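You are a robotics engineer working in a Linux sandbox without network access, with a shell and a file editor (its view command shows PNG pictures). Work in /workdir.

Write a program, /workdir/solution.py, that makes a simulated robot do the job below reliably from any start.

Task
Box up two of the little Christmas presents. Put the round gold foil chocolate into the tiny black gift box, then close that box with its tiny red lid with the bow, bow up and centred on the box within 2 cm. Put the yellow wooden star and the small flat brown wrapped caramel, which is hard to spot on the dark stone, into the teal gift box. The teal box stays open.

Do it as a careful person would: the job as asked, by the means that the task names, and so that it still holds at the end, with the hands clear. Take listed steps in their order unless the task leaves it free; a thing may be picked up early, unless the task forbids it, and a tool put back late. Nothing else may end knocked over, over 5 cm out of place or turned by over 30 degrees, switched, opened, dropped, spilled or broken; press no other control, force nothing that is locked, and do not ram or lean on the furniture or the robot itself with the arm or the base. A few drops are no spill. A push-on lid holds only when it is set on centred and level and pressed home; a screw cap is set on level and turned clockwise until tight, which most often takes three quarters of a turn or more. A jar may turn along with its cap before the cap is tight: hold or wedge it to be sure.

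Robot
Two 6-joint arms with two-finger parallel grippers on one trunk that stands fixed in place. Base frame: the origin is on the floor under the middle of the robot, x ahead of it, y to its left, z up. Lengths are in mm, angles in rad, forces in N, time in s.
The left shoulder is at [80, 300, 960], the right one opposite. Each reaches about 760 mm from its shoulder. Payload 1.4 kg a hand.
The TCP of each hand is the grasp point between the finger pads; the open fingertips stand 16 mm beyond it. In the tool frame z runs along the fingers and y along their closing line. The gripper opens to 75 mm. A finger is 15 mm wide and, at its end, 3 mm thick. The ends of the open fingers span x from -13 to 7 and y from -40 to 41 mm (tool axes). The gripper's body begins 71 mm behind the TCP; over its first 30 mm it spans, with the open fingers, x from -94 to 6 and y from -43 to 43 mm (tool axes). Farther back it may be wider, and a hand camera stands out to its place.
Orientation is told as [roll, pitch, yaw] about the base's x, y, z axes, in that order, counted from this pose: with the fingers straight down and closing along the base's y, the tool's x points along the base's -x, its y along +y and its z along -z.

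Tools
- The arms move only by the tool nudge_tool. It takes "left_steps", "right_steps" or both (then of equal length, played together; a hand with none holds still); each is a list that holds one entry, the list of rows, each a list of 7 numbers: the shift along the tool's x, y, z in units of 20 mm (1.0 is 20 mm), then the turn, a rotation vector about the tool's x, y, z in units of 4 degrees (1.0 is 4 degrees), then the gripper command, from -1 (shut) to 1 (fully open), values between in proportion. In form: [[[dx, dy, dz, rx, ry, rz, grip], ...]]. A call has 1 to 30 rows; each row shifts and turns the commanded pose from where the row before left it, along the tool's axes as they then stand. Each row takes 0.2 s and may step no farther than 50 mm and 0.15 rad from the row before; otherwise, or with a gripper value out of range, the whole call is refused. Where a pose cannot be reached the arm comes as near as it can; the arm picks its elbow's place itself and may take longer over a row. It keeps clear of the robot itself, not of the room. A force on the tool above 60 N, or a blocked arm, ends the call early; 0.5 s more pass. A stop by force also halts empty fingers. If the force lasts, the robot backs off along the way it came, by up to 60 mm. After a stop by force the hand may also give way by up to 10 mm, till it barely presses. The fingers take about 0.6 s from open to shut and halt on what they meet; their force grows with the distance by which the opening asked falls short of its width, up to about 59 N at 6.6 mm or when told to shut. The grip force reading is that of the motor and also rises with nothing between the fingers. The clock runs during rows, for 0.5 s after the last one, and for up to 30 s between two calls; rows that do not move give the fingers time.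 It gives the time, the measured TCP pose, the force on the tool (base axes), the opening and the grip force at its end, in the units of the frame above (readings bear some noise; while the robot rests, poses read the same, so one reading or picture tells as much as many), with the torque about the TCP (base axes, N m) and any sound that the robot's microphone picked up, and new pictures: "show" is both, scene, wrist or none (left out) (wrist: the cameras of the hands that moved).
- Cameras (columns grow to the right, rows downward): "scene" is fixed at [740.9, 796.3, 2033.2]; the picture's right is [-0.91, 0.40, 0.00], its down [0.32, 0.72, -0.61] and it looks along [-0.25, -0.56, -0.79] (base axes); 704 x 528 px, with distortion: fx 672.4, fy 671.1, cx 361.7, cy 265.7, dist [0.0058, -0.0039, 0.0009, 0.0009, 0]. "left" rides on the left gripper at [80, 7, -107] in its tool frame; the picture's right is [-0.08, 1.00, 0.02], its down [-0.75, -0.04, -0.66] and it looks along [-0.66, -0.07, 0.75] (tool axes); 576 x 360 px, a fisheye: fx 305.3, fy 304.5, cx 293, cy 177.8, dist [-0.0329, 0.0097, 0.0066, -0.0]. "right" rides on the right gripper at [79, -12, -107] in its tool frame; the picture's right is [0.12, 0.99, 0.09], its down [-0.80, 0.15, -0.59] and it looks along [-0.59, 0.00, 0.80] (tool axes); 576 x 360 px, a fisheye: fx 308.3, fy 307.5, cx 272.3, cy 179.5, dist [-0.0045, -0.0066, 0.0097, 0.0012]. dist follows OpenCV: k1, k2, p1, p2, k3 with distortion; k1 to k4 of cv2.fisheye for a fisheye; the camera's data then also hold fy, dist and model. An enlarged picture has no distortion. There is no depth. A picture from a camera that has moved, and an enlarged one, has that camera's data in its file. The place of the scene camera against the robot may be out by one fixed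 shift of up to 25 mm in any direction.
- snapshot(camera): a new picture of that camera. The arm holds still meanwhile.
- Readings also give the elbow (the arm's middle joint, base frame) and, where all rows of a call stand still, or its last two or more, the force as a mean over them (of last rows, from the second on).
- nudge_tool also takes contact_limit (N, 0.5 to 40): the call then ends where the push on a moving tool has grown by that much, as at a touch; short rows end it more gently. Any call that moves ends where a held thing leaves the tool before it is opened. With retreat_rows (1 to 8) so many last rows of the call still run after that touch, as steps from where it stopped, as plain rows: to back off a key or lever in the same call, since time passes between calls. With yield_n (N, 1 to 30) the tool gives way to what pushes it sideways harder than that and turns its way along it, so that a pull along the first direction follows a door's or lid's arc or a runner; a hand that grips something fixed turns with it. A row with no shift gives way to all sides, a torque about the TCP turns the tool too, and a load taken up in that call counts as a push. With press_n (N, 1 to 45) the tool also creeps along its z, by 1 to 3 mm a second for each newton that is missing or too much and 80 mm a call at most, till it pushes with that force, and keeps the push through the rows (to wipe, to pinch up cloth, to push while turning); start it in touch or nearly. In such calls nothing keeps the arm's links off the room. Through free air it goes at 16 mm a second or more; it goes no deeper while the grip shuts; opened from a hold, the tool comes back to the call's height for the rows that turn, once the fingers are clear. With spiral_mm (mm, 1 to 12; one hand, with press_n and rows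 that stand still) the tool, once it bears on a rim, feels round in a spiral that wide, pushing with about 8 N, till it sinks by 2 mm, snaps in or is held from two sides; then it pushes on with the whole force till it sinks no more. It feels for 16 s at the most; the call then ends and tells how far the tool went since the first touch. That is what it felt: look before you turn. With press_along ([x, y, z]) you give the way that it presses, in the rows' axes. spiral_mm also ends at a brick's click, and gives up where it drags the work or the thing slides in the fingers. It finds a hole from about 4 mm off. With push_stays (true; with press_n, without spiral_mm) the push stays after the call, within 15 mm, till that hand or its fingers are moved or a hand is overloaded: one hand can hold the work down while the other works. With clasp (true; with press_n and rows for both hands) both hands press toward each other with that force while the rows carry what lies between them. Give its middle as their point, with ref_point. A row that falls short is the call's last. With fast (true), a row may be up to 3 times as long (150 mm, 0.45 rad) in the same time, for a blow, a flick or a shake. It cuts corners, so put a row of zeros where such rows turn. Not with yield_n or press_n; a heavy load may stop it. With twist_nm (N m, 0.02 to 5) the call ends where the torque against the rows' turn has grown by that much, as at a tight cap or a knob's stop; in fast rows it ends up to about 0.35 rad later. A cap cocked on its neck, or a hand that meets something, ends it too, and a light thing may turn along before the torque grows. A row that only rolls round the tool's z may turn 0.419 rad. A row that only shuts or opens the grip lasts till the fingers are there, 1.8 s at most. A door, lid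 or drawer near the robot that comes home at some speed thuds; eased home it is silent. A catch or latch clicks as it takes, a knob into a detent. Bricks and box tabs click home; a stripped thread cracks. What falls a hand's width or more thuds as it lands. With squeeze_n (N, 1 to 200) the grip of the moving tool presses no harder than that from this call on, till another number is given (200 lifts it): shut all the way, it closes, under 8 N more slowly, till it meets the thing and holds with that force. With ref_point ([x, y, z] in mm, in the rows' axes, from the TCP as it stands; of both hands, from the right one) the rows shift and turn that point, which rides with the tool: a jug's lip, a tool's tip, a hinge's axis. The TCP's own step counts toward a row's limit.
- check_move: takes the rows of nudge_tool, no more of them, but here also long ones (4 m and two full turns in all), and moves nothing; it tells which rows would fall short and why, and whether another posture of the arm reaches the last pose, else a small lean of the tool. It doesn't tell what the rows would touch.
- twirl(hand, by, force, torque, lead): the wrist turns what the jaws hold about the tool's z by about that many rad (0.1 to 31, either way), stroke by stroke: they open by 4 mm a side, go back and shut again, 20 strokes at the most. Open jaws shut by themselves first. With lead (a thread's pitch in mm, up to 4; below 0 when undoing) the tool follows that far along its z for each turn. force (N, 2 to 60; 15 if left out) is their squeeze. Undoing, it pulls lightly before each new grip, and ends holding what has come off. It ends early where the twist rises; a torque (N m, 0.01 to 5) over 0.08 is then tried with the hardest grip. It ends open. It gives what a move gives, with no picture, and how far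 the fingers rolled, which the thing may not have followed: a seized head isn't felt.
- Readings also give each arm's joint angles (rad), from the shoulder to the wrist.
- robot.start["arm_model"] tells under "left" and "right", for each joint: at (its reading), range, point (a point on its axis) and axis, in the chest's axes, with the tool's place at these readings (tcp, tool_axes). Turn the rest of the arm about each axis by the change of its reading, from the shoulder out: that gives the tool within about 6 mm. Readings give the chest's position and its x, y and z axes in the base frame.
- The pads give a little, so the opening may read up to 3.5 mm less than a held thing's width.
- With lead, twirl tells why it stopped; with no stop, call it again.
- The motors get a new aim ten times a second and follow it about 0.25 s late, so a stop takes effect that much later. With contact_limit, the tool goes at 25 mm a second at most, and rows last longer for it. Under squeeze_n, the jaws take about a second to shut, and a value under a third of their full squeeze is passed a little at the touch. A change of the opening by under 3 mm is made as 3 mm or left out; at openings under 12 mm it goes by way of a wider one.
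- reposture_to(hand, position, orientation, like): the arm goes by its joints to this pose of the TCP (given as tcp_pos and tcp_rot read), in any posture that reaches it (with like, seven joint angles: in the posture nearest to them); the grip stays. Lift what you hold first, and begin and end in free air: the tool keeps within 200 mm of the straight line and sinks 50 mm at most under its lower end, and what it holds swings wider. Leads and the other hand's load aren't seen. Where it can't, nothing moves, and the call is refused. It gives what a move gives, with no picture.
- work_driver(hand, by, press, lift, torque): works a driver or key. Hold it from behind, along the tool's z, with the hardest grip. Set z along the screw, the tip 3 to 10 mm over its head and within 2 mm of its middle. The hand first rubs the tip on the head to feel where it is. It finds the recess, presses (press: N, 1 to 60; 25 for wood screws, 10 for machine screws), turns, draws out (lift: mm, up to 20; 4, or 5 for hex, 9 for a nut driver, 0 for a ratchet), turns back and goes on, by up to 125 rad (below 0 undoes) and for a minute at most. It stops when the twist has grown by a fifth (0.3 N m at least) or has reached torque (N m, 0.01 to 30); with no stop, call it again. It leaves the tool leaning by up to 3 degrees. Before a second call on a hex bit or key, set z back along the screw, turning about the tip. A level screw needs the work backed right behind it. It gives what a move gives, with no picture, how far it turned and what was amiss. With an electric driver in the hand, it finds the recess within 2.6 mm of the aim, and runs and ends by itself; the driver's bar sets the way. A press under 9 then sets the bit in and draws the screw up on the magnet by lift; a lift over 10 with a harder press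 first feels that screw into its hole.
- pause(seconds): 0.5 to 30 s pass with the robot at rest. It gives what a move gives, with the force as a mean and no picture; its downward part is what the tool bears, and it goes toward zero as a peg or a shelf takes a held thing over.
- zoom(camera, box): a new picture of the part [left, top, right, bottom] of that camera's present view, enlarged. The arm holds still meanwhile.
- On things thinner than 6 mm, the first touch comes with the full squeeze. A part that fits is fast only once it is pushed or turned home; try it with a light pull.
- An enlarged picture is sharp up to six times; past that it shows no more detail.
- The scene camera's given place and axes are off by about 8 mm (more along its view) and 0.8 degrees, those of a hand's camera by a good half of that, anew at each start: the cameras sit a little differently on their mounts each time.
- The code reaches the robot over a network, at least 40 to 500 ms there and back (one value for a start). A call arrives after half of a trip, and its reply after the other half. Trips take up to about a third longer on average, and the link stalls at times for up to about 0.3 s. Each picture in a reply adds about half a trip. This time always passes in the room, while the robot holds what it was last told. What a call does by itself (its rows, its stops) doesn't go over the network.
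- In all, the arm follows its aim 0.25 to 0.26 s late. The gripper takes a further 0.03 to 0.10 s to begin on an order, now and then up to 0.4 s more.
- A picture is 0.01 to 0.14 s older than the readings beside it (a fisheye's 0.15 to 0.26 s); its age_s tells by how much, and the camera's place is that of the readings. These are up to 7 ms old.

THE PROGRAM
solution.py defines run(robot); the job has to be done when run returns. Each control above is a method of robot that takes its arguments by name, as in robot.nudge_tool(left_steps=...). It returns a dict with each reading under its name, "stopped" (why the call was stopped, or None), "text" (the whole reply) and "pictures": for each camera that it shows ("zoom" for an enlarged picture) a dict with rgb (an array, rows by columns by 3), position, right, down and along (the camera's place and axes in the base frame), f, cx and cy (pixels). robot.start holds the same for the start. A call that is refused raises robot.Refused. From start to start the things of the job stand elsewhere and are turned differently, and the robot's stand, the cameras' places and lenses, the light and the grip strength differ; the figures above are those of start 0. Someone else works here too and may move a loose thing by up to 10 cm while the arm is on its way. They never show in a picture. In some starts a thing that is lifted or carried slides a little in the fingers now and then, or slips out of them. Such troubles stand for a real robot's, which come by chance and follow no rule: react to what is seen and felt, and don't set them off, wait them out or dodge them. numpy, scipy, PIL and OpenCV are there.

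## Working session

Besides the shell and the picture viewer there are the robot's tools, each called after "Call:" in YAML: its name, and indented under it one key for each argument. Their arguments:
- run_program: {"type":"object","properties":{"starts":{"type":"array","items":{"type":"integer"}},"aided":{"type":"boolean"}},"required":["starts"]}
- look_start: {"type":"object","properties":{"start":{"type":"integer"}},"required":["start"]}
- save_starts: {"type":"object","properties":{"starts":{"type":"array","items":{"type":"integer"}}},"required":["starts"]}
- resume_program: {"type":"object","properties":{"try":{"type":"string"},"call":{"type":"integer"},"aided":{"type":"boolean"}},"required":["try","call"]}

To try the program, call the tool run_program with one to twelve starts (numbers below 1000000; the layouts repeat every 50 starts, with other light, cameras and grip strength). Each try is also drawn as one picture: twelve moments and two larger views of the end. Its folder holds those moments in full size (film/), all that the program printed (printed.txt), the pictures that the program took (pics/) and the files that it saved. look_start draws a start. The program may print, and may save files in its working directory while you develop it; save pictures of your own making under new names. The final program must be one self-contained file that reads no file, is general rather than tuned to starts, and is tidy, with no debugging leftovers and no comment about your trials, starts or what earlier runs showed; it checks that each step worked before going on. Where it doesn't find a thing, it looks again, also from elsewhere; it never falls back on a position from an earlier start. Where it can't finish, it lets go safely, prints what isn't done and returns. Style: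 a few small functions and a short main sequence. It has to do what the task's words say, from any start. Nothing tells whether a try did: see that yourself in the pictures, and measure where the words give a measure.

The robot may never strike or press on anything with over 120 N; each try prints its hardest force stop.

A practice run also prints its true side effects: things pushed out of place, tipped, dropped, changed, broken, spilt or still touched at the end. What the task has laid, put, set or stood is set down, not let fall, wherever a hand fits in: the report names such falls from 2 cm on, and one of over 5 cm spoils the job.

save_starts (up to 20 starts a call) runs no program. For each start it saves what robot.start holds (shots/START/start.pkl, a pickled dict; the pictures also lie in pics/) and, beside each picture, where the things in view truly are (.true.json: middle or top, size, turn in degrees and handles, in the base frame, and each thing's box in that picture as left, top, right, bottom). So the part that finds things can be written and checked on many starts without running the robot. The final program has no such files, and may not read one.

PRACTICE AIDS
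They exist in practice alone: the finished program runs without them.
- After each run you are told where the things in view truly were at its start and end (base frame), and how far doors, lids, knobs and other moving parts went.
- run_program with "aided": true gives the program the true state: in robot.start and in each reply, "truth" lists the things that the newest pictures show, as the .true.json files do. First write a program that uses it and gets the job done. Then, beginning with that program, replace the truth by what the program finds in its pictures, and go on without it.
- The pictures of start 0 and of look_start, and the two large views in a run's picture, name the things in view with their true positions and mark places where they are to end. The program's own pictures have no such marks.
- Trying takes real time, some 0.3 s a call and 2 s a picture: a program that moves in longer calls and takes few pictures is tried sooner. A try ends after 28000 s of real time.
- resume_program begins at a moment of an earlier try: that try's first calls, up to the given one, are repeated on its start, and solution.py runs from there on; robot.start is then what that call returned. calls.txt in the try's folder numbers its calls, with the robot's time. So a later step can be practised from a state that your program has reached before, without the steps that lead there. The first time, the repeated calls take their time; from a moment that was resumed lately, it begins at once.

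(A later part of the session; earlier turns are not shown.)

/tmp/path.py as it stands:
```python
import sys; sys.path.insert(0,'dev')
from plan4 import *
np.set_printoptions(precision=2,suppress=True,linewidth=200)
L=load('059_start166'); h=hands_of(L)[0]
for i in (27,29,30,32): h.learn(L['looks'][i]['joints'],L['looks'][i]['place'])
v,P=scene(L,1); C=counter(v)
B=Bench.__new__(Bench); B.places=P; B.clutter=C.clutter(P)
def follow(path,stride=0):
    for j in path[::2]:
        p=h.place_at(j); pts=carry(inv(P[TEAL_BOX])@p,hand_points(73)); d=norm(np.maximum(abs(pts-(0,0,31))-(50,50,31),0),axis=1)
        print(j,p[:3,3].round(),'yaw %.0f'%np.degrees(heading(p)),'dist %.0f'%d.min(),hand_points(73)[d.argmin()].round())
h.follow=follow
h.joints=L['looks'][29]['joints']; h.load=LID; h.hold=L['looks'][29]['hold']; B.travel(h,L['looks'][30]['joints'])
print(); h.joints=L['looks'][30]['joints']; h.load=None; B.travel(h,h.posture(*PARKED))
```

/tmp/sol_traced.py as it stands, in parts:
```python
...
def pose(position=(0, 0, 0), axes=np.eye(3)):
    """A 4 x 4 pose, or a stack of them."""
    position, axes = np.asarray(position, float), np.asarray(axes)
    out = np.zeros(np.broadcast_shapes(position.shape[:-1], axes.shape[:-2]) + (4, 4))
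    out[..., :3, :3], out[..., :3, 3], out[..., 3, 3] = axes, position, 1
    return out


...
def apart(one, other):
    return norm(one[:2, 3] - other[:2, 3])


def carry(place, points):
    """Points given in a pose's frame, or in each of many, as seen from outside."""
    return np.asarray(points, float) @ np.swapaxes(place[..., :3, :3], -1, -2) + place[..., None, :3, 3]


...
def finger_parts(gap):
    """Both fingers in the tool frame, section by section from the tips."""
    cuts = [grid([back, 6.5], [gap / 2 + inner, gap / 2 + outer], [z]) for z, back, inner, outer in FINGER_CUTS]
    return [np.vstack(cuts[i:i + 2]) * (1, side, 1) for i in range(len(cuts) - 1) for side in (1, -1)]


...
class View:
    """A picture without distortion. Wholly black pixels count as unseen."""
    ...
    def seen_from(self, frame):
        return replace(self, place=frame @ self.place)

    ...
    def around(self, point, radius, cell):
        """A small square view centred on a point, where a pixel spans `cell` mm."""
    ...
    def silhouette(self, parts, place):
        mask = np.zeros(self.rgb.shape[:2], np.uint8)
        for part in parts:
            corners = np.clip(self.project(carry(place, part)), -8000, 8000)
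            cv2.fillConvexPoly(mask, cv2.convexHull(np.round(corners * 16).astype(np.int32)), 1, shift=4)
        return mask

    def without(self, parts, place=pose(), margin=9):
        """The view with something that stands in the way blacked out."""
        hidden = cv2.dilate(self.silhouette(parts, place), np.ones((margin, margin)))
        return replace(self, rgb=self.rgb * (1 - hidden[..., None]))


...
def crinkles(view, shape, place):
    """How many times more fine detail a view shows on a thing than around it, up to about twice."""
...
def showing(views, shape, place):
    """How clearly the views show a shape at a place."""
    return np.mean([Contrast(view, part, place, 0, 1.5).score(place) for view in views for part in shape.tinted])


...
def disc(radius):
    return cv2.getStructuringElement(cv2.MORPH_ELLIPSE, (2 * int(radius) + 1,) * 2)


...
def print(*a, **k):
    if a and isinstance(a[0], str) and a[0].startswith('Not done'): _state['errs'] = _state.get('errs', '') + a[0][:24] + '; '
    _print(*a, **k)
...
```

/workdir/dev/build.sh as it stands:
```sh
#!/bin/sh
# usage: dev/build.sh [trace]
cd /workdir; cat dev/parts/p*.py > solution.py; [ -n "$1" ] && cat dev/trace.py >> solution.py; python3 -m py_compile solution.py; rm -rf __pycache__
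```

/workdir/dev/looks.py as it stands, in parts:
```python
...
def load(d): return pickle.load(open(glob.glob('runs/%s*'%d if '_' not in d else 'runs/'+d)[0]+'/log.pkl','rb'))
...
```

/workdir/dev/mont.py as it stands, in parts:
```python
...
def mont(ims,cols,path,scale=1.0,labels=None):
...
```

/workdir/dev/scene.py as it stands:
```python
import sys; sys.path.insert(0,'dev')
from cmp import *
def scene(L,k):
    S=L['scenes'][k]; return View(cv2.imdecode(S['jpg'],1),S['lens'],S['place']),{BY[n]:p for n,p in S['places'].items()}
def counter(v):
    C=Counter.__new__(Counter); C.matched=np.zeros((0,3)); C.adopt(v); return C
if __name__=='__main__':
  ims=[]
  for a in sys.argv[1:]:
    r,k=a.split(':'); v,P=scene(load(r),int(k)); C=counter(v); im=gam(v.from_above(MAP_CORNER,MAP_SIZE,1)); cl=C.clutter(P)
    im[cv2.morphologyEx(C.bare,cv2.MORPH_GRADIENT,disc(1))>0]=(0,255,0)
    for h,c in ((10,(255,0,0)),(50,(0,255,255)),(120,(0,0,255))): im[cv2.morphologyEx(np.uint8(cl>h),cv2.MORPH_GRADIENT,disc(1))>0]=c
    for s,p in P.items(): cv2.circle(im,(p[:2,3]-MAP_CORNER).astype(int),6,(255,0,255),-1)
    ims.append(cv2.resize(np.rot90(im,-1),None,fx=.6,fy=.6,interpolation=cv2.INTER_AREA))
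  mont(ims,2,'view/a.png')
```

Call:
resume_program:
  try: "059_start166"
  call: 116
  aided: true

```text
start 166: the program ran to its end; ended at 216 s after 10 calls; force stops 0; side effects: ring box lid is still touched; picture: runs/062_start166/film.png
truly, at the start (base frame, mm): foil chocolate middle [617.0, -149.0, 927.0], turned -132.0 degrees; small gift box middle [546.0, -246.0, 932.0], turned 140.0 degrees; lid with a bow middle [495.0, 305.0, 928.0], turned 43.0 degrees; wooden star middle [452.0, -309.0, 927.0], turned 68.0 degrees; gift box middle [633.0, 166.0, 950.0], turned 23.0 degrees; wrapped caramel middle [465.0, 84.0, 928.0], turned 142.0 degrees; front packing tape middle [643.0, -311.0, 1004.0], turned -97.0 degrees; marker pen middle [723.0, -121.0, 927.0], turned -107.0 degrees
truly, at the end (base frame, mm): foil chocolate middle [547.0, -246.0, 931.0], turned -87.0 degrees; small gift box middle [546.0, -246.0, 932.0], turned 140.0 degrees; lid with a bow middle [477.0, -7.0, 979.0], turned 41.0 degrees; wooden star middle [452.0, -309.0, 927.0], turned 68.0 degrees; gift box middle [644.0, 106.0, 950.0], turned 24.0 degrees; wrapped caramel middle [465.0, 84.0, 928.0], turned 142.0 degrees; marker pen middle [723.0, -121.0, 927.0], turned -107.0 degrees; top kitchen chest drawer middle [688.0, -17.0, 787.0], slid to 0.0 (shut 0.0, open 585.0); teaspoon middle [770.0, 114.0, 923.0], turned -112.0 degrees; marker cap middle [773.0, -137.0, 927.0], turned -107.0 degrees; front packing tape middle [643.0, -311.0, 1004.0], turned -97.0 degrees; box lid middle [500.0, -665.0, 940.0], turned -71.0 degrees; second kitchen chest drawer middle [688.0, -17.0, 643.0], slid to 0.0 (shut 0.0, open 585.0); fruit coaster middle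 [882.0, 76.0, 920.0], turned -61.0 degrees; brown parcel end middle [795.0, -301.0, 1004.0], turned -97.0 degrees; mug middle [792.0, 289.0, 968.0], turned -104.0 degrees
truly, parts that move: top kitchen chest drawer slides from 0 (shut) to 585 (open) mm: 0 at the start, 0 to 0 on the way, 0 at the end; second kitchen chest drawer slides from 0 (shut) to 585 (open) mm: 0 at the start, 0 to 0 on the way, 0 at the end
[493, 306, 956] [[[633.0, 166.0, 950.0], 23.0]]
[495, 291, 962] [[[633.0, 166.0, 950.0], 23.0]]
[502, 258, 972] [[[633.0, 166.0, 950.0], 23.0]]
[508, 226, 1001] [[[633.0, 166.0, 950.0], 23.0]]
[507, 190, 1012] [[[633.0, 166.0, 950.0], 23.0]]
[506, 154, 1012] [[[633.0, 166.0, 950.0], 23.0]]
[506, 117, 988] [[[636.0, 150.0, 950.0], 24.0]]
[500, 79, 973] [[[644.0, 106.0, 950.0], 24.0]]
[491, 42, 973] [[[644.0, 106.0, 950.0], 24.0]]
[476, 5, 979] [[[644.0, 106.0, 950.0], 24.0]]
[476, 4, 979] [[[644.0, 106.0, 950.0], 24.0]]
```

```bash
cd /workdir && cp /tmp/sol_traced.py solution.py; python - <<'E'
import glob,pickle,numpy as np
for p in sorted(glob.glob('runs/0[2-5]*/log.pkl')):
    try: L=pickle.load(open(p,'rb'))
    except Exception: continue
    for n in ('teal box','black box'):
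        q=[s['places'][n] for s in L.get('scenes',[]) if n in s.get('places',{})]
        d=[(round(float(np.linalg.norm((b-a)[:2,3]))),round(float((np.degrees(np.arctan2(b[1,0],b[0,0])-np.arctan2(a[1,0],a[0,0]))+45)%90-45))) for a,b in zip(q,q[1:])]
        if d and max(x[0] for x in d)>12: print(p[5:-8],n,d[:12])
E
```

```text
024_start19 black box [(0, 0), (0, 0), (7, 6), (0, 0), (1, 1), (71, 16), (2, 0), (1, 0), (1, 0), (0, 0), (0, 0), (0, 0)]
027_start15 black box [(1, -5), (1, 0), (233, 21), (0, 0), (0, 0), (0, 0), (0, 0), (0, 0)]
027_start17 black box [(91, -1), (3, -6), (0, 0), (3, 0), (4, 0), (1, 0)]
027_start24 black box [(154, 3)]
034_start61 black box [(66, 5), (1, 1), (2, 0), (0, 0), (1, 0)]
046_start126 teal box [(0, 0), (20, 0), (0, 0), (0, 0), (0, 0), (0, 0), (0, 0)]
046_start130 black box [(64, 1), (2, -2), (2, 3), (1, 0), (0, 0), (1, 0)]
051_start132 black box [(100, 3), (0, 0), (1, -1), (0, 0), (0, 0)]
054_start153 black box [(72, 1), (0, 0), (1, -1), (0, 0), (0, 0), (0, 0), (0, 0), (0, 0), (0, 0), (0, 0), (0, 0)]
054_start159 black box [(94, -3), (0, 1), (2, 2), (0, 0), (0, 0)]
059_start166 teal box [(0, 0), (51, -10), (0, 0), (0, 0), (0, 0), (0, 0)]
059_start167 black box [(54, -2), (1, 1), (0, 0), (5, -1), (0, 0), (0, 0), (0, 0)]
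```

```bash
cd /workdir && python - <<'E'
import sys; sys.path.insert(0,'dev'); from ed import ed
ed('p7','''        """Go to some joint angles low over the counter, rising over whatever is in the way."""
        heights = self.terrain(hand.load).travel
''','''        """Go to some joint angles, rising over whatever is near the way. A load is kept as low as is safe."""
        terrain, berth = self.terrain(hand.load), 35 if hand.load else 90
        heights = np.maximum(terrain.travel, ndimage.maximum_filter(terrain.tight, 2 * berth + 1))
''')
ed('p6','''        self.travel = cv2.dilate(np.maximum(self.tight, clutter), disc(22))
''','''        self.travel = cv2.dilate(clutter, disc(22))
''')
E
grep -n "\.travel\b" dev/parts/*
```

```text
dev/parts/p6_plan.py:12:        self.travel = cv2.dilate(clutter, disc(22))
dev/parts/p7_task.py:22:        heights = np.maximum(terrain.travel, ndimage.maximum_filter(terrain.tight, 2 * berth + 1))
dev/parts/p7_task.py:32:        self.travel(hand, hand.lifted(hand.joints_for(tool), height))
dev/parts/p7_task.py:39:            self.travel(hand, hand.posture(*PARKED))
dev/parts/p7_task.py:227:                self.travel(hand, outlook)
```

```bash
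cd /workdir && dev/build.sh t; python -c "import solution"; python /tmp/path.py | cut -c40-100
```

```text
477. 305.  52.] yaw 131 dist 116 [-36. -48. -16.]
485. 274.  68.] yaw 130 dist 96 [-21. -43.  -0.]
489. 242.  96.] yaw 128 dist 80 [-5. 39. 16.]
494. 209.  98.] yaw 128 dist 52 [-5. 39. 16.]
496. 174.  99.] yaw 128 dist 34 [ 6. 39. 16.]
495. 139.  99.] yaw 128 dist 37 [ 6. 39. 16.]
492. 103.  98.] yaw 128 dist 51 [ 6. 39. 16.]
487.  66.  87.] yaw 129 dist 65 [-5. 39. 16.]
479.  29.  55.] yaw 130 dist 82 [  6.  59. -38.]
466.  -7.  63.] yaw 130 dist 109 [  6.  60. -41.]

462.  -5. 109.] yaw 129 dist 125 [ 6. 39. 16.]
472.  40. 112.] yaw 135 dist 96 [-5. 39. 16.]
477.  84. 112.] yaw 142 dist 77 [-5. 39. 16.]
478. 127. 112.] yaw 148 dist 63 [-5. 39. 16.]
475. 169. 112.] yaw 154 dist 61 [-5. 39. 16.]
468. 209. 113.] yaw 160 dist 88 [-5. 39. 16.]
457. 248. 113.] yaw 166 dist 100 [ -5. -39.  16.]
443. 284. 108.] yaw 173 dist 119 [-14. -42.   6.]
429. 318.  86.] yaw 179 dist 131 [-73. -62. -44.]
411. 349.  69.] yaw -175 dist 144 [-94. -66. -54.]
389. 376.  69.] yaw -169 dist 176 [-94. -66. -54.]
365. 401.  68.] yaw -164 dist 210 [-94. -66. -54.]
339. 422.  65.] yaw -158 dist 243 [-94. -66. -54.]
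313. 440.  46.] yaw -152 dist 273 [-94. -66. -54.]
286. 455.  45.] yaw -146 dist 307 [-94. -66. -54.]
258. 465.  44.] yaw -140 dist 340 [  6. -66. -54.]
230. 473.  43.] yaw -134 dist 364 [  6. -66. -54.]
200. 474.  78.] yaw -129 dist 392 [  6. -66. -54.]
170. 470. 100.] yaw -123 dist 416 [  6. -66. -54.]
```

Call:
run_program:
  starts: [166,171,173,174,175,176,177,178,179,181,182,183]

```text
start 166: the program ran to its end; ended at 535 s after 319 calls; force stops 0; side effects: none; picture: runs/063_start166/film.png
truly, at the start (base frame, mm): foil chocolate middle [617.0, -149.0, 927.0], turned -132.0 degrees; small gift box middle [546.0, -246.0, 932.0], turned 140.0 degrees; lid with a bow middle [495.0, 305.0, 928.0], turned 43.0 degrees; wooden star middle [452.0, -309.0, 927.0], turned 68.0 degrees; gift box middle [633.0, 166.0, 950.0], turned 23.0 degrees; wrapped caramel middle [465.0, 84.0, 928.0], turned 142.0 degrees; front packing tape middle [643.0, -311.0, 1004.0], turned -97.0 degrees; marker pen middle [723.0, -121.0, 927.0], turned -107.0 degrees
truly, at the end (base frame, mm): foil chocolate middle [547.0, -244.0, 931.0], turned -87.0 degrees; small gift box middle [546.0, -246.0, 932.0], turned 140.0 degrees; lid with a bow middle [547.0, -246.0, 953.0], turned -40.0 degrees; wooden star middle [624.0, 170.0, 931.0], turned 77.0 degrees; gift box middle [633.0, 166.0, 950.0], turned 23.0 degrees; wrapped caramel middle [635.0, 159.0, 948.0], turned 80.0 degrees; box lid middle [500.0, -665.0, 940.0], turned -71.0 degrees
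truly, parts that move: top kitchen chest drawer slides from 0 (shut) to 585 (open) mm: 0 at the start, 0 to 0 on the way, 0 at the end; second kitchen chest drawer slides from 0 (shut) to 585 (open) mm: 0 at the start, 0 to 0 on the way, 0 at the end
                                                                                                                                                                                                                                                                                                                                                                                                                                                                                                                                                                                                                                                                                                                                                                                                                                                                                                                                                                                                                                                                                                                                                                                                                                                                                                                                                                                                                                                                                                                                                                                                                                                                                                                                                                                                                                                                                                                                                                                                                                                                                                                                                                                                                                    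                                                                                                                                                                                                                                                                                                                                      real 803 s cpu 113 mb 290

start 171: the program ran to its end; ended at 440 s after 263 calls; force stops 0; side effects: none; picture: runs/063_start171/film.png
truly, at the start (base frame, mm): foil chocolate middle [418.0, -279.0, 926.0], turned -92.0 degrees; small gift box middle [616.0, -271.0, 931.0], turned -145.0 degrees; lid with a bow middle [422.0, 237.0, 927.0], turned 16.0 degrees; wooden star middle [489.0, -317.0, 925.0], turned 34.0 degrees; gift box middle [588.0, 35.0, 948.0], turned -10.0 degrees; wrapped caramel middle [451.0, -31.0, 927.0], turned 141.0 degrees; box lid middle [532.0, -750.0, 938.0], turned -60.0 degrees; front packing tape middle [667.0, -405.0, 1002.0], turned -86.0 degrees
truly, at the end (base frame, mm): foil chocolate middle [617.0, -271.0, 930.0], turned -152.0 degrees; small gift box middle [616.0, -271.0, 931.0], turned -145.0 degrees; lid with a bow middle [618.0, -272.0, 954.0], turned -150.0 degrees; wooden star middle [577.0, 35.0, 929.0], turned 46.0 degrees; gift box middle [588.0, 35.0, 948.0], turned -10.0 degrees; wrapped caramel middle [580.0, 30.0, 947.0], turned 152.0 degrees
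truly, parts that move: top kitchen chest drawer slides from 0 (shut) to 585 (open) mm: 0 at the start, 0 to 0 on the way, 0 at the end; second kitchen chest drawer slides from 0 (shut) to 585 (open) mm: 0 at the start, 0 to 0 on the way, 0 at the end
                                                                                                                                                                                                                                                                                                                                                                                                                                                                                                                                                                                                                                                                                                                                                                                                                                                                                                                                                                                                                                                                                                                                                                                                                                                                                                                                                                                                                                                                                                                                                                                                                                                                                                                                                                                                                                                                                                                                                                                                                                                                                                                                                                                                                                    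                                                                                                                                                                                                                                                                                                                                       real 650 s cpu 93 mb 263

start 173: the program ran to its end; ended at 613 s after 419 calls; force stops 0; side effects: none; picture: runs/063_start173/film.png
truly, at the start (base frame, mm): foil chocolate middle [428.0, -356.0, 927.0], turned 114.0 degrees; small gift box middle [645.0, -123.0, 931.0], turned 60.0 degrees; lid with a bow middle [556.0, 314.0, 928.0], turned -86.0 degrees; wooden star middle [510.0, -355.0, 926.0], turned 95.0 degrees; gift box middle [668.0, 110.0, 949.0], turned 92.0 degrees; wrapped caramel middle [614.0, -26.0, 927.0], turned 5.0 degrees; box lid middle [487.0, -781.0, 939.0], turned -37.0 degrees; mug middle [707.0, 257.0, 967.0], turned -101.0 degrees; front packing tape middle [638.0, -398.0, 1003.0], turned -96.0 degrees
truly, at the end (base frame, mm): small gift box middle [645.0, -123.0, 931.0], turned 60.0 degrees; lid with a bow middle [645.0, -123.0, 955.0], turned -121.0 degrees; wooden star middle [672.0, 99.0, 930.0], turned -142.0 degrees; gift box middle [669.0, 111.0, 949.0], turned 92.0 degrees; wrapped caramel middle [672.0, 110.0, 947.0], turned -116.0 degrees
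truly, parts that move: top kitchen chest drawer slides from 0 (shut) to 585 (open) mm: 0 at the start, 0 to 0 on the way, 0 at the end; second kitchen chest drawer slides from 0 (shut) to 585 (open) mm: 0 at the start, 0 to 0 on the way, 0 at the end
                                                                                                                                                                                                                                                                                                                                                                                                                                                                                                                                                                                                                                                                                                                                                                                                                                                                                                                                                                                                                                                                                                                                                                                                                                                                                                                                                                                                                                                                                                                                                                                                                                                                                                                                                                                                                                                                                                                                                                                                                                                                                                                                                                                                                                    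                                                                                                                                                                                                                                             #58 the chocolate is not where it was; #340 the caramel is creeping out of the fingers;  real 859 s cpu 111 mb 298

start 174: the program ran to its end; ended at 329 s after 226 calls; force stops 0; side effects: none; picture: runs/063_start174/film.png
truly, at the start (base frame, mm): foil chocolate middle [545.0, -106.0, 920.0], turned -178.0 degrees; small gift box middle [425.0, -55.0, 925.0], turned 128.0 degrees; lid with a bow middle [437.0, -447.0, 921.0], turned 142.0 degrees; wooden star middle [534.0, 289.0, 919.0], turned -158.0 degrees; gift box middle [458.0, 165.0, 942.0], turned 40.0 degrees; wrapped caramel middle [610.0, 16.0, 921.0], turned 132.0 degrees; front packing tape middle [600.0, -384.0, 996.0], turned -95.0 degrees; mug middle [662.0, 263.0, 960.0], turned -157.0 degrees; box lid middle [433.0, -794.0, 932.0], turned -141.0 degrees
truly, at the end (base frame, mm): foil chocolate middle [425.0, -56.0, 924.0], turned 124.0 degrees; small gift box middle [425.0, -55.0, 925.0], turned 128.0 degrees; lid with a bow middle [424.0, -58.0, 948.0], turned 127.0 degrees; wooden star middle [455.0, 161.0, 923.0], turned 149.0 degrees; gift box middle [458.0, 165.0, 942.0], turned 40.0 degrees; wrapped caramel middle [455.0, 161.0, 941.0], turned 102.0 degrees; front packing tape middle [600.0, -384.0, 996.0], turned -95.0 degrees
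truly, parts that move: top kitchen chest drawer slides from 0 (shut) to 585 (open) mm: 0 at the start, 0 to 0 on the way, 0 at the end; second kitchen chest drawer slides from 0 (shut) to 585 (open) mm: 0 at the start, 0 to 0 on the way, 0 at the end
                                                                                                                                                                                                                                                                                                                                                                                                                                                                                                                                                                                                                                                                                                                                                                                                                                                                                                                                                                                                                                                                                                                                                                                                                                                                                                                                                                                                                                                                                                                                                                                                                                                                                                                                                                                                                                                                                                                                                                                                                                                                                                                                                                                                                                    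                                                                                                                                                                                                                                                                                                                                       real 545 s cpu 97 mb 263

start 175: the program ran to its end; ended at 583 s after 342 calls; force stops 0; side effects: none; picture: runs/063_start175/film.png
truly, at the start (base frame, mm): foil chocolate middle [581.0, 32.0, 917.0], turned 140.0 degrees; small gift box middle [516.0, -203.0, 922.0], turned -10.0 degrees; lid with a bow middle [462.0, -353.0, 918.0], turned -103.0 degrees; wooden star middle [494.0, 428.0, 917.0], turned 40.0 degrees; gift box middle [464.0, 257.0, 940.0], turned 61.0 degrees; wrapped caramel middle [473.0, 111.0, 918.0], turned 169.0 degrees; front packing tape middle [681.0, -255.0, 994.0], turned -84.0 degrees; mug middle [608.0, 372.0, 958.0], turned -101.0 degrees
truly, at the end (base frame, mm): foil chocolate middle [517.0, -202.0, 921.0], turned 151.0 degrees; small gift box middle [516.0, -203.0, 922.0], turned -11.0 degrees; lid with a bow middle [518.0, -202.0, 945.0], turned 169.0 degrees; wooden star middle [468.0, 258.0, 921.0], turned -47.0 degrees; gift box middle [464.0, 257.0, 940.0], turned 61.0 degrees; wrapped caramel middle [466.0, 264.0, 938.0], turned -147.0 degrees; box lid middle [567.0, -678.0, 930.0], turned -61.0 degrees; mug middle [608.0, 372.0, 958.0], turned -101.0 degrees
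truly, parts that move: top kitchen chest drawer slides from 0 (shut) to 585 (open) mm: 0 at the start, 0 to 0 on the way, 0 at the end; second kitchen chest drawer slides from 0 (shut) to 585 (open) mm: 0 at the start, 0 to 0 on the way, 0 at the end
                                                                                                                                                                                                                                                                                                                                                                                                                                                                                                                                                                                                                                                                                                                                                                                                                                                                                                                                                                                                                                                                                                                                                                                                                                                                                                                                                                                                                                                                                                                                                                                                                                                                                                                                                                                                                                                                                                                                                                                                                                                                                                                                                                                                                                    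                                                                                                                               #65 the chocolate is not where it was; #90 the chocolate is not where it was; #113 the chocolate is not where it was; #140 the chocolate is not where it was; #163 the chocolate is not where it was;  real 774 s cpu 115 mb 289

start 176: the program ran to its end; ended at 550 s after 409 calls; force stops 0; side effects: none; picture: runs/063_start176/film.png
truly, at the start (base frame, mm): foil chocolate middle [652.0, -132.0, 912.0], turned -23.0 degrees; small gift box middle [654.0, -66.0, 917.0], turned 86.0 degrees; lid with a bow middle [547.0, 390.0, 913.0], turned -30.0 degrees; wooden star middle [748.0, -356.0, 911.0], turned 127.0 degrees; gift box middle [684.0, 154.0, 934.0], turned -42.0 degrees; wrapped caramel middle [559.0, 178.0, 913.0], turned -146.0 degrees; mug middle [786.0, 406.0, 953.0], turned -163.0 degrees; box lid middle [699.0, -621.0, 924.0], turned -72.0 degrees
truly, at the end (base frame, mm): foil chocolate middle [656.0, -66.0, 916.0], turned -77.0 degrees; small gift box middle [654.0, -66.0, 917.0], turned 86.0 degrees; lid with a bow middle [655.0, -67.0, 940.0], turned -93.0 degrees; wooden star middle [687.0, 149.0, 915.0], turned 156.0 degrees; gift box middle [684.0, 154.0, 934.0], turned -42.0 degrees; wrapped caramel middle [680.0, 153.0, 933.0], turned -71.0 degrees
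truly, parts that move: top kitchen chest drawer slides from 0 (shut) to 585 (open) mm: 0 at the start, 0 to 0 on the way, 0 at the end; second kitchen chest drawer slides from 0 (shut) to 585 (open) mm: 0 at the start, 0 to 0 on the way, 0 at the end
                                                                                                                                                                                                                                                                                                                                                                                                                                                                                                                                                                                                                                                                                                                                                                                                                                                                                                                                                                                                                                                                                                                                                                                                                                                                                                                                                                                                                                                                                                                                                                                                                                                                                                                                                                                                                                                                                                                                                                                                                                                                                                                                                                                                                                    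                                                                                                                                                                                                                                                                                       #243 the star is creeping out of the fingers;  real 769 s cpu 101 mb 290

start 177: the program ran to its end; ended at 323 s after 224 calls; force stops 0; side effects: none; picture: runs/063_start177/film.png
truly, at the start (base frame, mm): foil chocolate middle [580.0, -50.0, 912.0], turned 132.0 degrees; small gift box middle [594.0, -413.0, 916.0], turned 90.0 degrees; lid with a bow middle [634.0, -305.0, 913.0], turned 65.0 degrees; wooden star middle [534.0, 343.0, 911.0], turned -29.0 degrees; gift box middle [653.0, 120.0, 934.0], turned 2.0 degrees; wrapped caramel middle [556.0, 133.0, 912.0], turned -11.0 degrees; mug middle [767.0, 275.0, 952.0], turned -127.0 degrees; front packing tape middle [763.0, -374.0, 988.0], turned -91.0 degrees; marker pen middle [824.0, -177.0, 912.0], turned -101.0 degrees
truly, at the end (base frame, mm): foil chocolate middle [594.0, -412.0, 916.0], turned 111.0 degrees; small gift box middle [593.0, -413.0, 916.0], turned 90.0 degrees; lid with a bow middle [593.0, -414.0, 937.0], turned 90.0 degrees; wooden star middle [660.0, 122.0, 915.0], turned -73.0 degrees; gift box middle [653.0, 120.0, 934.0], turned 2.0 degrees; wrapped caramel middle [644.0, 125.0, 932.0], turned -123.0 degrees
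truly, parts that move: top kitchen chest drawer slides from 0 (shut) to 585 (open) mm: 0 at the start, 0 to 0 on the way, 0 at the end; second kitchen chest drawer slides from 0 (shut) to 585 (open) mm: 0 at the start, 0 to 0 on the way, 0 at the end
                                                                                                                                                                                                                                                                                                                                                                                                                                                                                                                                                                                                                                                                                                                                                                                                                                                                                                                                                                                                                                                                                                                                                                                                                                                                                                                                                                                                                                                                                                                                                                                                                                                                                                                                                                                                                                                                                                                                                                                                                                                                                                                                                                                                                                    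                                                                                                                                                                                                                                                                                                                                       real 486 s cpu 69 mb 255

start 178: the program ran to its end; ended at 522 s after 324 calls; force stops 0; side effects: none; picture: runs/063_start178/film.png
truly, at the start (base frame, mm): foil chocolate middle [551.0, -214.0, 924.0], turned 160.0 degrees; small gift box middle [671.0, -391.0, 928.0], turned 58.0 degrees; lid with a bow middle [651.0, 372.0, 925.0], turned -176.0 degrees; wooden star middle [646.0, -255.0, 923.0], turned 176.0 degrees; gift box middle [677.0, 169.0, 946.0], turned 155.0 degrees; wrapped caramel middle [536.0, -17.0, 924.0], turned 69.0 degrees; front packing tape middle [762.0, -297.0, 1000.0], turned -88.0 degrees; mug middle [765.0, 363.0, 964.0], turned -124.0 degrees; box lid middle [603.0, -627.0, 936.0], turned -28.0 degrees
truly, at the end (base frame, mm): foil chocolate middle [672.0, -392.0, 928.0], turned 130.0 degrees; small gift box middle [671.0, -391.0, 928.0], turned 58.0 degrees; lid with a bow middle [670.0, -392.0, 952.0], turned 58.0 degrees; wooden star middle [683.0, 166.0, 927.0], turned -66.0 degrees; gift box middle [677.0, 168.0, 946.0], turned 154.0 degrees; wrapped caramel middle [670.0, 163.0, 944.0], turned 119.0 degrees
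truly, parts that move: top kitchen chest drawer slides from 0 (shut) to 585 (open) mm: 0 at the start, 0 to 0 on the way, 0 at the end; second kitchen chest drawer slides from 0 (shut) to 585 (open) mm: 0 at the start, 0 to 0 on the way, 0 at the end
                                                                                                                                                                                                                                                                                                                                                                                                                                                                                                                                                                                                                                                                                                                                                                                                                                                                                                                                                                                                                                                                                                                                                                                                                                                                                                                                                                                                                                                                                                                                                                                                                                                                                                                                                                                                                                                                                                                                                                                                                                                                                                                                                                                                                                    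                                                                                                                                                                                                                                                                                               #64 the chocolate is not where it was;  real 690 s cpu 81 mb 282

start 179: the program ran to its end; ended at 360 s after 267 calls; force stops 0; side effects: none; picture: runs/063_start179/film.png
truly, at the start (base frame, mm): foil chocolate middle [517.0, -257.0, 917.0], turned 144.0 degrees; small gift box middle [548.0, -327.0, 922.0], turned -76.0 degrees; lid with a bow middle [446.0, -492.0, 918.0], turned -153.0 degrees; wooden star middle [521.0, 224.0, 916.0], turned -145.0 degrees; gift box middle [548.0, 85.0, 939.0], turned 1.0 degrees; wrapped caramel middle [401.0, -89.0, 918.0], turned 21.0 degrees; front packing tape middle [642.0, -396.0, 993.0], turned -92.0 degrees; marker pen middle [706.0, -200.0, 917.0], turned -102.0 degrees; top kitchen chest drawer middle [663.0, -99.0, 776.0], slid to 0.0 (shut 0.0, open 585.0); mug middle [737.0, 216.0, 957.0], turned -133.0 degrees
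truly, at the end (base frame, mm): foil chocolate middle [549.0, -326.0, 921.0], turned 92.0 degrees; small gift box middle [548.0, -327.0, 922.0], turned -76.0 degrees; lid with a bow middle [547.0, -327.0, 943.0], turned -76.0 degrees; wooden star middle [551.0, 76.0, 920.0], turned -131.0 degrees; gift box middle [548.0, 85.0, 939.0], turned 1.0 degrees; wrapped caramel middle [551.0, 86.0, 938.0], turned 63.0 degrees
truly, parts that move: top kitchen chest drawer slides from 0 (shut) to 585 (open) mm: 0 at the start, 0 to 0 on the way, 0 at the end; second kitchen chest drawer slides from 0 (shut) to 585 (open) mm: 0 at the start, 0 to 0 on the way, 0 at the end
                                                                                                                                                                                                                                                                                                                                                                                                                                                                                                                                                                                                                                                                                                                                                                                                                                                                                                                                                                                                                                                                                                                                                                                                                                                                                                                                                                                                                                                                                                                                                                                                                                                                                                                                                                                          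                                                                                                                                                                                                                                                                                                                                                                                                                                                                                                                                                                                                                                                                                                                                            #160 the star has left the fingers;  real 535 s cpu 78 mb 274

start 181: the program ran to its end; ended at 646 s after 420 calls; force stops 0; side effects: none; picture: runs/063_start181/film.png
truly, at the start (base frame, mm): foil chocolate middle [578.0, -151.0, 921.0], turned -42.0 degrees; small gift box middle [545.0, 237.0, 925.0], turned -103.0 degrees; lid with a bow middle [662.0, -354.0, 922.0], turned 67.0 degrees; wooden star middle [544.0, -368.0, 920.0], turned -113.0 degrees; gift box middle [707.0, 93.0, 943.0], turned 74.0 degrees; wrapped caramel middle [538.0, 61.0, 921.0], turned -33.0 degrees; front packing tape middle [724.0, -380.0, 997.0], turned -94.0 degrees; mug middle [766.0, 280.0, 961.0], turned -151.0 degrees; marker pen middle [795.0, -186.0, 921.0], turned -104.0 degrees; top kitchen chest drawer middle [755.0, -84.0, 780.0], slid to 0.0 (shut 0.0, open 585.0)
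truly, at the end (base frame, mm): foil chocolate middle [543.0, 238.0, 925.0], turned -11.0 degrees; small gift box middle [545.0, 237.0, 925.0], turned -103.0 degrees; lid with a bow middle [545.0, 239.0, 949.0], turned 77.0 degrees; wooden star middle [714.0, 93.0, 924.0], turned -77.0 degrees; gift box middle [706.0, 93.0, 943.0], turned 74.0 degrees; wrapped caramel middle [706.0, 89.0, 941.0], turned -118.0 degrees
truly, parts that move: top kitchen chest drawer slides from 0 (shut) to 585 (open) mm: 0 at the start, 0 to 0 on the way, 0 at the end; second kitchen chest drawer slides from 0 (shut) to 585 (open) mm: 0 at the start, 0 to 0 on the way, 0 at the end
                                                                                                                                                                                                                                                                                                                                                                                                                                                                                                                                                                                                                                                                                                                                                                                                                                                                                                                                                                                                                                                                                                                                                                                                                                                                                                                                                                                                                                                                                                                                                                                                                                                                                                                                                                                          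                                                                                                                                                                                                                                                                                                                                                                                                                                                                                                                                                                                                                                                                                                                               #335 the caramel is creeping out of the fingers;  real 843 s cpu 96 mb 296

start 182: the program ran to its end; ended at 348 s after 264 calls; force stops 0; side effects: none; picture: runs/063_start182/film.png
truly, at the start (base frame, mm): foil chocolate middle [592.0, -282.0, 911.0], turned 142.0 degrees; small gift box middle [529.0, -304.0, 916.0], turned -27.0 degrees; lid with a bow middle [466.0, -254.0, 912.0], turned -137.0 degrees; wooden star middle [574.0, 267.0, 910.0], turned -137.0 degrees; gift box middle [489.0, 115.0, 933.0], turned -103.0 degrees; wrapped caramel middle [480.0, -38.0, 912.0], turned -59.0 degrees; mug middle [773.0, 186.0, 952.0], turned -98.0 degrees; front packing tape middle [675.0, -393.0, 987.0], turned -93.0 degrees; marker pen middle [745.0, -199.0, 911.0], turned -103.0 degrees
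truly, at the end (base frame, mm): foil chocolate middle [532.0, -303.0, 915.0], turned -141.0 degrees; small gift box middle [530.0, -303.0, 916.0], turned -26.0 degrees; lid with a bow middle [532.0, -304.0, 937.0], turned 154.0 degrees; wooden star middle [491.0, 110.0, 914.0], turned -176.0 degrees; gift box middle [489.0, 115.0, 933.0], turned -103.0 degrees; wrapped caramel middle [487.0, 118.0, 932.0], turned -44.0 degrees
truly, parts that move: top kitchen chest drawer slides from 0 (shut) to 585 (open) mm: 0 at the start, 0 to 0 on the way, 0 at the end; second kitchen chest drawer slides from 0 (shut) to 585 (open) mm: 0 at the start, 0 to 0 on the way, 0 at the end
                                                                                                                                                                                                                                                                                                                                                                                                                                                                                                                                                                                                                                                                                                                                                                                                                                                                                                                                                                                                                                                                                                                                                                                                                                                                                                                                                                                                                                                                                                                                                                                                                                                                                                                                                                                 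                                                                                                                                                                                                                                                                                                                                                                                                                                                                                                                                                                                                                                                                                                                                           #149 the star is creeping out of the fingers;  real 515 s cpu 80 mb 266

start 183: the program ran to its end; ended at 494 s after 335 calls; force stops 0; side effects: none; picture: runs/063_start183/film.png
truly, at the start (base frame, mm): foil chocolate middle [415.0, -24.0, 919.0], turned 148.0 degrees; small gift box middle [505.0, 342.0, 924.0], turned -179.0 degrees; lid with a bow middle [588.0, -179.0, 920.0], turned 122.0 degrees; wooden star middle [404.0, -465.0, 919.0], turned 6.0 degrees; gift box middle [577.0, 166.0, 942.0], turned 98.0 degrees; wrapped caramel middle [535.0, -55.0, 920.0], turned 180.0 degrees; front packing tape middle [628.0, -362.0, 996.0], turned -95.0 degrees; marker pen middle [702.0, -169.0, 919.0], turned -105.0 degrees; top kitchen chest drawer middle [664.0, -66.0, 779.0], slid to 0.0 (shut 0.0, open 585.0)
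truly, at the end (base frame, mm): foil chocolate middle [507.0, 344.0, 923.0], turned -48.0 degrees; small gift box middle [504.0, 342.0, 924.0], turned -179.0 degrees; lid with a bow middle [505.0, 342.0, 947.0], turned 178.0 degrees; wooden star middle [567.0, 169.0, 923.0], turned 75.0 degrees; gift box middle [577.0, 166.0, 942.0], turned 98.0 degrees; wrapped caramel middle [574.0, 169.0, 940.0], turned 71.0 degrees; box lid middle [481.0, -684.0, 932.0], turned -92.0 degrees
truly, parts that move: top kitchen chest drawer slides from 0 (shut) to 585 (open) mm: 0 at the start, 0 to 0 on the way, 0 at the end; second kitchen chest drawer slides from 0 (shut) to 585 (open) mm: 0 at the start, 0 to 0 on the way, 0 at the end
                                                                                                                                                                                                                                                                                                                                                                                                                                                                                                                                                                                                                                                                                                                                                                                                                                                                                                                                                                                                                                                                                                                                                                                                                                                                                                                                                                                                                                                                                                                                                                                                                                                                                                                            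                                                                                                                                                                                                                                                                                                                                                                                                                                                                                                                                                                                                                                                                                                                                                                                                                                              real 737 s cpu 119 mb 283
```

```bash
cd /workdir; cp -r dev/parts dev/parts_v063; grep -v "area\|search [tslb]\|search car\|recover\|^Setback\|take_stock" runs/063_start175/printed.txt | sed -n 7,75p | sed 's/stock.*chocolate/stock chocolate/' | cut -c1-150
```

```text
    search chocolate (([581.0 57.7 0.0 y8 t0] 0.609) ([435.4 -338.4 0.0 y6 t0] 0.333))
  stock chocolate[581.0 57.7 0.0 y8 t0] caramel[474.5 134.4 0.0 y61 t0]
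    plan_move (left right) . . chocolate black box . -> (right [-6.4 -1.7 19.3 y-165 t41] 23 None)
#56 pick . right chocolate [-6.4 -1.7 19.3 y-165 t41] 23
      look16 [574.7 52.7 76.2 y-158 t46] reg 97 [ 1.5 -0.8 -2.3]
    confirm chocolate 0.819 wrist 0.01
      look17 [578.8 56.4 57.9 y-158 t45] reg 103 [ 0.2 -0.4  0.1]
      look18 [574.6 57.5 44.0 y-157 t44] reg 96 [ 0.5  0.3 -0.5]
    search chocolate (([571.0 78.5 0.0 y-4 t0] 0.286))
SETBACK #65 the chocolate is not where it was
    confirm chocolate None wrist -0.27
    grip 53.1 -> gap 53.0 force 0.1 [573.7 56.8 43.8 y-157 t43]
    search chocolate (([581.0 57.6 0.0 y7 t0] 0.607) ([435.4 -338.1 0.0 y14 t0] 0.321))
  stock chocolate[581.0 57.6 0.0 y7 t0] caramel[474.2 137.3 0.0 y57 t0]
    plan_move (left right) . . chocolate black box . -> (right [-6.4 -1.7 19.3 y-165 t41] 23 None)
#79 pick . right chocolate [-6.4 -1.7 19.3 y-165 t41] 23
      look19 [574.9 55.0 82.1 y-159 t47] reg 93 [-1.  0.  0.]
    confirm chocolate 0.799 wrist 0.04
      look20 [577.4 56.4 55.9 y-159 t45] reg 103 [-0.1  0.1 -0.1]
      look21 [576.0 56.3 43.6 y-159 t44] reg 99 [ 0.9 -0.2  0.1]
      look22 [578.0 58.4 44.0 y-159 t44] reg 99 [-0.2  0.2  0.1]
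    search chocolate (([578.3 79.6 0.0 y-7 t0] 0.238))
SETBACK #90 the chocolate is not where it was
    confirm chocolate None wrist -0.24
    grip 53.1 -> gap 53.0 force 0.2 [577.9 58.1 43.9 y-159 t44]
    search chocolate (([580.9 57.5 0.0 y5 t0] 0.61) ([435.0 -333.0 0.0 y3 t0] 0.34))
  stock chocolate[580.9 57.5 0.0 y5 t0] caramel[472.9 134.6 0.0 y58 t0]
    plan_move (left right) . . chocolate black box . -> (right [-3.8 -6.5 18.3 y-120 t50] 23 None)
#104 pick . right chocolate [-3.8 -6.5 18.3 y-120 t50] 23
      look23 [579.0 48.5 79.6 y-111 t54] reg 81 [-0.4  0.3  0.8]
    search chocolate (([582.3 60.7 0.0 y3 t0] 0.416))
    confirm chocolate None wrist 0.33
      look24 [581.0 50.5 56.2 y-112 t53] reg 89 [ 1.  -0.6  0.7]
      look25 [579.8 51.6 45.6 y-112 t52] reg 84 [ 0.2 -0.4 -0.2]
    search chocolate (([572.8 44.3 0.0 y9 t0] 0.297))
SETBACK #113 the chocolate is not where it was
    confirm chocolate None wrist 0.00
    grip 53.1 -> gap 53.0 force 0.0 [579.7 51.2 44.8 y-112 t52]
    search chocolate (([581.1 57.8 0.0 y5 t0] 0.606) ([434.9 -333.0 0.0 y3 t0] 0.338))
  stock chocolate[581.1 57.8 0.0 y5 t0] caramel[473.0 134.5 0.0 y59 t0]
    plan_move (left right) . . chocolate black box . -> (right [-6.4 -1.7 19.3 y-165 t41] 23 None)
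#127 pick . right chocolate [-6.4 -1.7 19.3 y-165 t41] 23
      look26 [569.9 54.7 80.2 y-161 t47] reg 95 [-1.7  1.2 -1.5]
    confirm chocolate 0.826 wrist -0.10
      look27 [577.8 59.5 57.7 y-161 t45] reg 102 [-0.7  0.3  0.2]
      look28 [576.5 58.5 43.3 y-161 t44] reg 98 [ 0.9  0.2 -0.3]
      look29 [572.0 53.1 24.2 y-160 t42] reg 80 [-0.3  1.3 -0.9]
      look30 [575.1 55.1 42.7 y-160 t44] reg 97 [-0.3 -0.2 -0. ]
    search chocolate (([574.1 75.8 0.0 y-9 t0] 0.281))
SETBACK #140 the chocolate is not where it was
    confirm chocolate None wrist -0.31
    grip 53.1 -> gap 53.0 force 0.2 [575.1 55.0 42.7 y-160 t44]
    search chocolate (([580.9 57.8 0.0 y10 t0] 0.603) ([435.6 -338.9 0.0 y16 t0] 0.331))
  stock chocolate[580.9 57.8 0.0 y10 t0] caramel[471.5 135.4 0.0 y56 t0]
    plan_move (left right) . . chocolate black box . -> (right [-3.8 -6.5 18.3 y-120 t50] 23 None)
#154 pick . right chocolate [-3.8 -6.5 18.3 y-120 t50] 23
      look31 [577.6 46.8 81.7 y-105 t54] reg 79 [-1.5 -1.6  2. ]
    search chocolate (([581.8 60.9 0.0 y11 t0] 0.329))
    confirm chocolate None wrist 0.29
      look32 [581.8 51.1 59.1 y-106 t53] reg 87 [-0.4 -0.   0.2]
      look33 [581.2 52.0 43.8 y-107 t52] reg 86 [ 0.5  0.1 -0. ]
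    search chocolate (([588.7 74.7 0.0 y2 t0] 0.297))
SETBACK #163 the chocolate is not where it was
    confirm chocolate None wrist 0.08
    grip 53.1 -> gap 53.0 force 0.1 [581.1 52.0 43.6 y-108 t52]
    search chocolate (([580.7 57.3 0.0 y7 t0] 0.597) ([694.8 -218.7 0.0 y-8 t0] 0.303))
  stock chocolate[580.7 57.3 0.0 y7 t0] caramel[473.0 135.1 0.0 y58 t0]
    plan_move (left right) . . chocolate black box . -> (right [-4.7 -4.7 19.3 y-135 t41] 23 None)
#177 pick . right chocolate [-4.7 -4.7 19.3 y-135 t41] 23
```

```bash
cd /workdir && cat > dev/near.py <<'E'
import sys; sys.path.insert(0,'dev')
from scene import *
ims=[]; n=sys.argv[1]
for a in sys.argv[2:]:
  r,idx=a.split(':'); L=load(r)
  for i in idx.split(','):
    l=L['looks'][int(i)]; v=View(cv2.imdecode(l['jpg'],1),l['lens'],l['eye']).seen_from(l['place']); p=l['places'][n]
    v=v.around(carry(p,BY[n].corners).mean(0),BY[n].radius+25,(BY[n].radius+25)/110); im=gam(np.uint8(np.nan_to_num(v.rgb))).copy()
    m=v.silhouette(BY[n].parts,p); e=np.argwhere(m>cv2.erode(m,disc(1)))[::4]; im[e[:,0],e[:,1]]=(0,255,0); ims.append(im)
mont(ims,6,'view/a.png')
E
grep -v "area\|search [tslb]\|search car\|recover\|^Setback\|take_stock" runs/063_start175/printed.txt | sed -n 76,88p | cut -c1-120; grep -B7 -m1 SETBACK runs/063_start178/printed.txt | cut -c1-120; python dev/near.py chocolate 063_start175:16,18,23,25,34,36 063_start178:16,17,18 063_start177:16,18 063_start174:18
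```

```text
      look34 [575.8 49.9 80.2 y-126 t47] reg 96 [-1.6  0.7 -1.2]
    confirm chocolate 0.496 wrist 0.24
      look35 [577.7 53.5 56.0 y-127 t45] reg 108 [-1.2  0.6  0. ]
      look36 [577.7 54.3 44.9 y-128 t44] reg 100 [ 0.1 -0.1  0. ]
    confirm chocolate 0.387 wrist 0.08
#186 touch_down . right [577.0 52.8 19.3 y-128 t41]
      look37 [576.4 53.9 18.7 y-128 t41] reg 70 [-0.5  0.6  0.1]
    grip 0.0 -> gap 21.8 force 15.0 [576.4 53.6 17.6 y-128 t41]
      look38 [576.6 55.3 41.0 y-128 t43] reg 100 [-0.4  0.5 -1.4]
#194 seat . right black box
    best_seat . right black box -> [-0.0 0.0 17.3 y-150 t0]
      look39 [519.0 -180.1 78.2 y-111 t44] reg 67 [ 1.2  1.9 -0.2]
    confirm black box () wrist 0.80
    plan_move (left right) . . chocolate black box . -> (right [-7.2 0.0 18.8 y180 t46] 23 None)
#56 pick . right chocolate [-7.2 0.0 18.8 y180 t46] 23
      look16 [531.9 -220.3 83.4 y-177 t53] reg 91 [3.8 1.9 4.3]
    confirm chocolate () wrist 0.41
      look17 [533.7 -219.6 59.3 y-176 t50] reg 93 [-0.2  1.1  0.4]
      look18 [532.7 -220.0 45.9 y-176 t49] reg 87 [-0.1 -0.  -0. ]
    search chocolate (([523.8 -209.3 0.0 y14 t0] 0.211))
SETBACK #64 the chocolate is not where it was
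```

View /workdir/view/a.png

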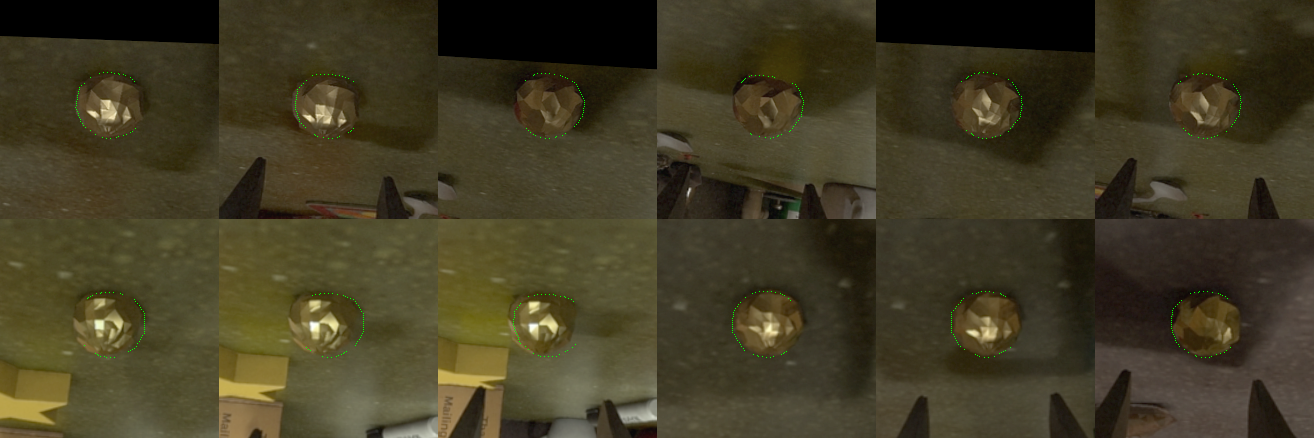

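```bash
cd /workdir && cat > /tmp/cr.py <<'E'
import sys,glob; sys.path.insert(0,'dev')
from scene import *
T=[];F=[]
for p in sorted(glob.glob('runs/0[56]*/log.pkl')):
    L=load(p[5:-8])
    for l in L['looks']:
        if l['tag']=='pick' and not l['load'] and 'chocolate' in l.get('places',{}) and apart(l['place'],l['places']['chocolate'])<20 and l['places']['chocolate'][2,3]<1:
            v=View(cv2.imdecode(l['jpg'],1),l['lens'],l['eye']).without(finger_parts(l['gap'])).seen_from(l['place']); q=l['places']['chocolate']
            T.append((crinkles(v,CHOCOLATE,q),showing([v],CHOCOLATE,q)))
            for a in (0,1.5,3,4.5): F.append(crinkles(v,CHOCOLATE,pose((32*np.cos(a),32*np.sin(a),0))@q))
T=np.array(T);F=np.array(F)
print(len(T),np.percentile(T[:,0],[0,1,5,10,25]),np.sort(T[T[:,1]<.4,0]).round(1),np.percentile(F,[50,90,95,98,99]),np.mean(F>2))
E
python /tmp/cr.py 2>&1 | tail -5
```

```text
196 [1.  2.2 2.2 2.2 2.2] [1.  2.2 2.2 2.2 2.2 2.2 2.2 2.2 2.2 2.2 2.2 2.2 2.2 2.2 2.2 2.2 2.2 2.2 2.2 2.2 2.2 2.2 2.2 2.2 2.2 2.2 2.2 2.2 2.2 2.2 2.2 2.2] [0.9 1.4 1.7 2.2 2.2] 0.03316326530612245
```

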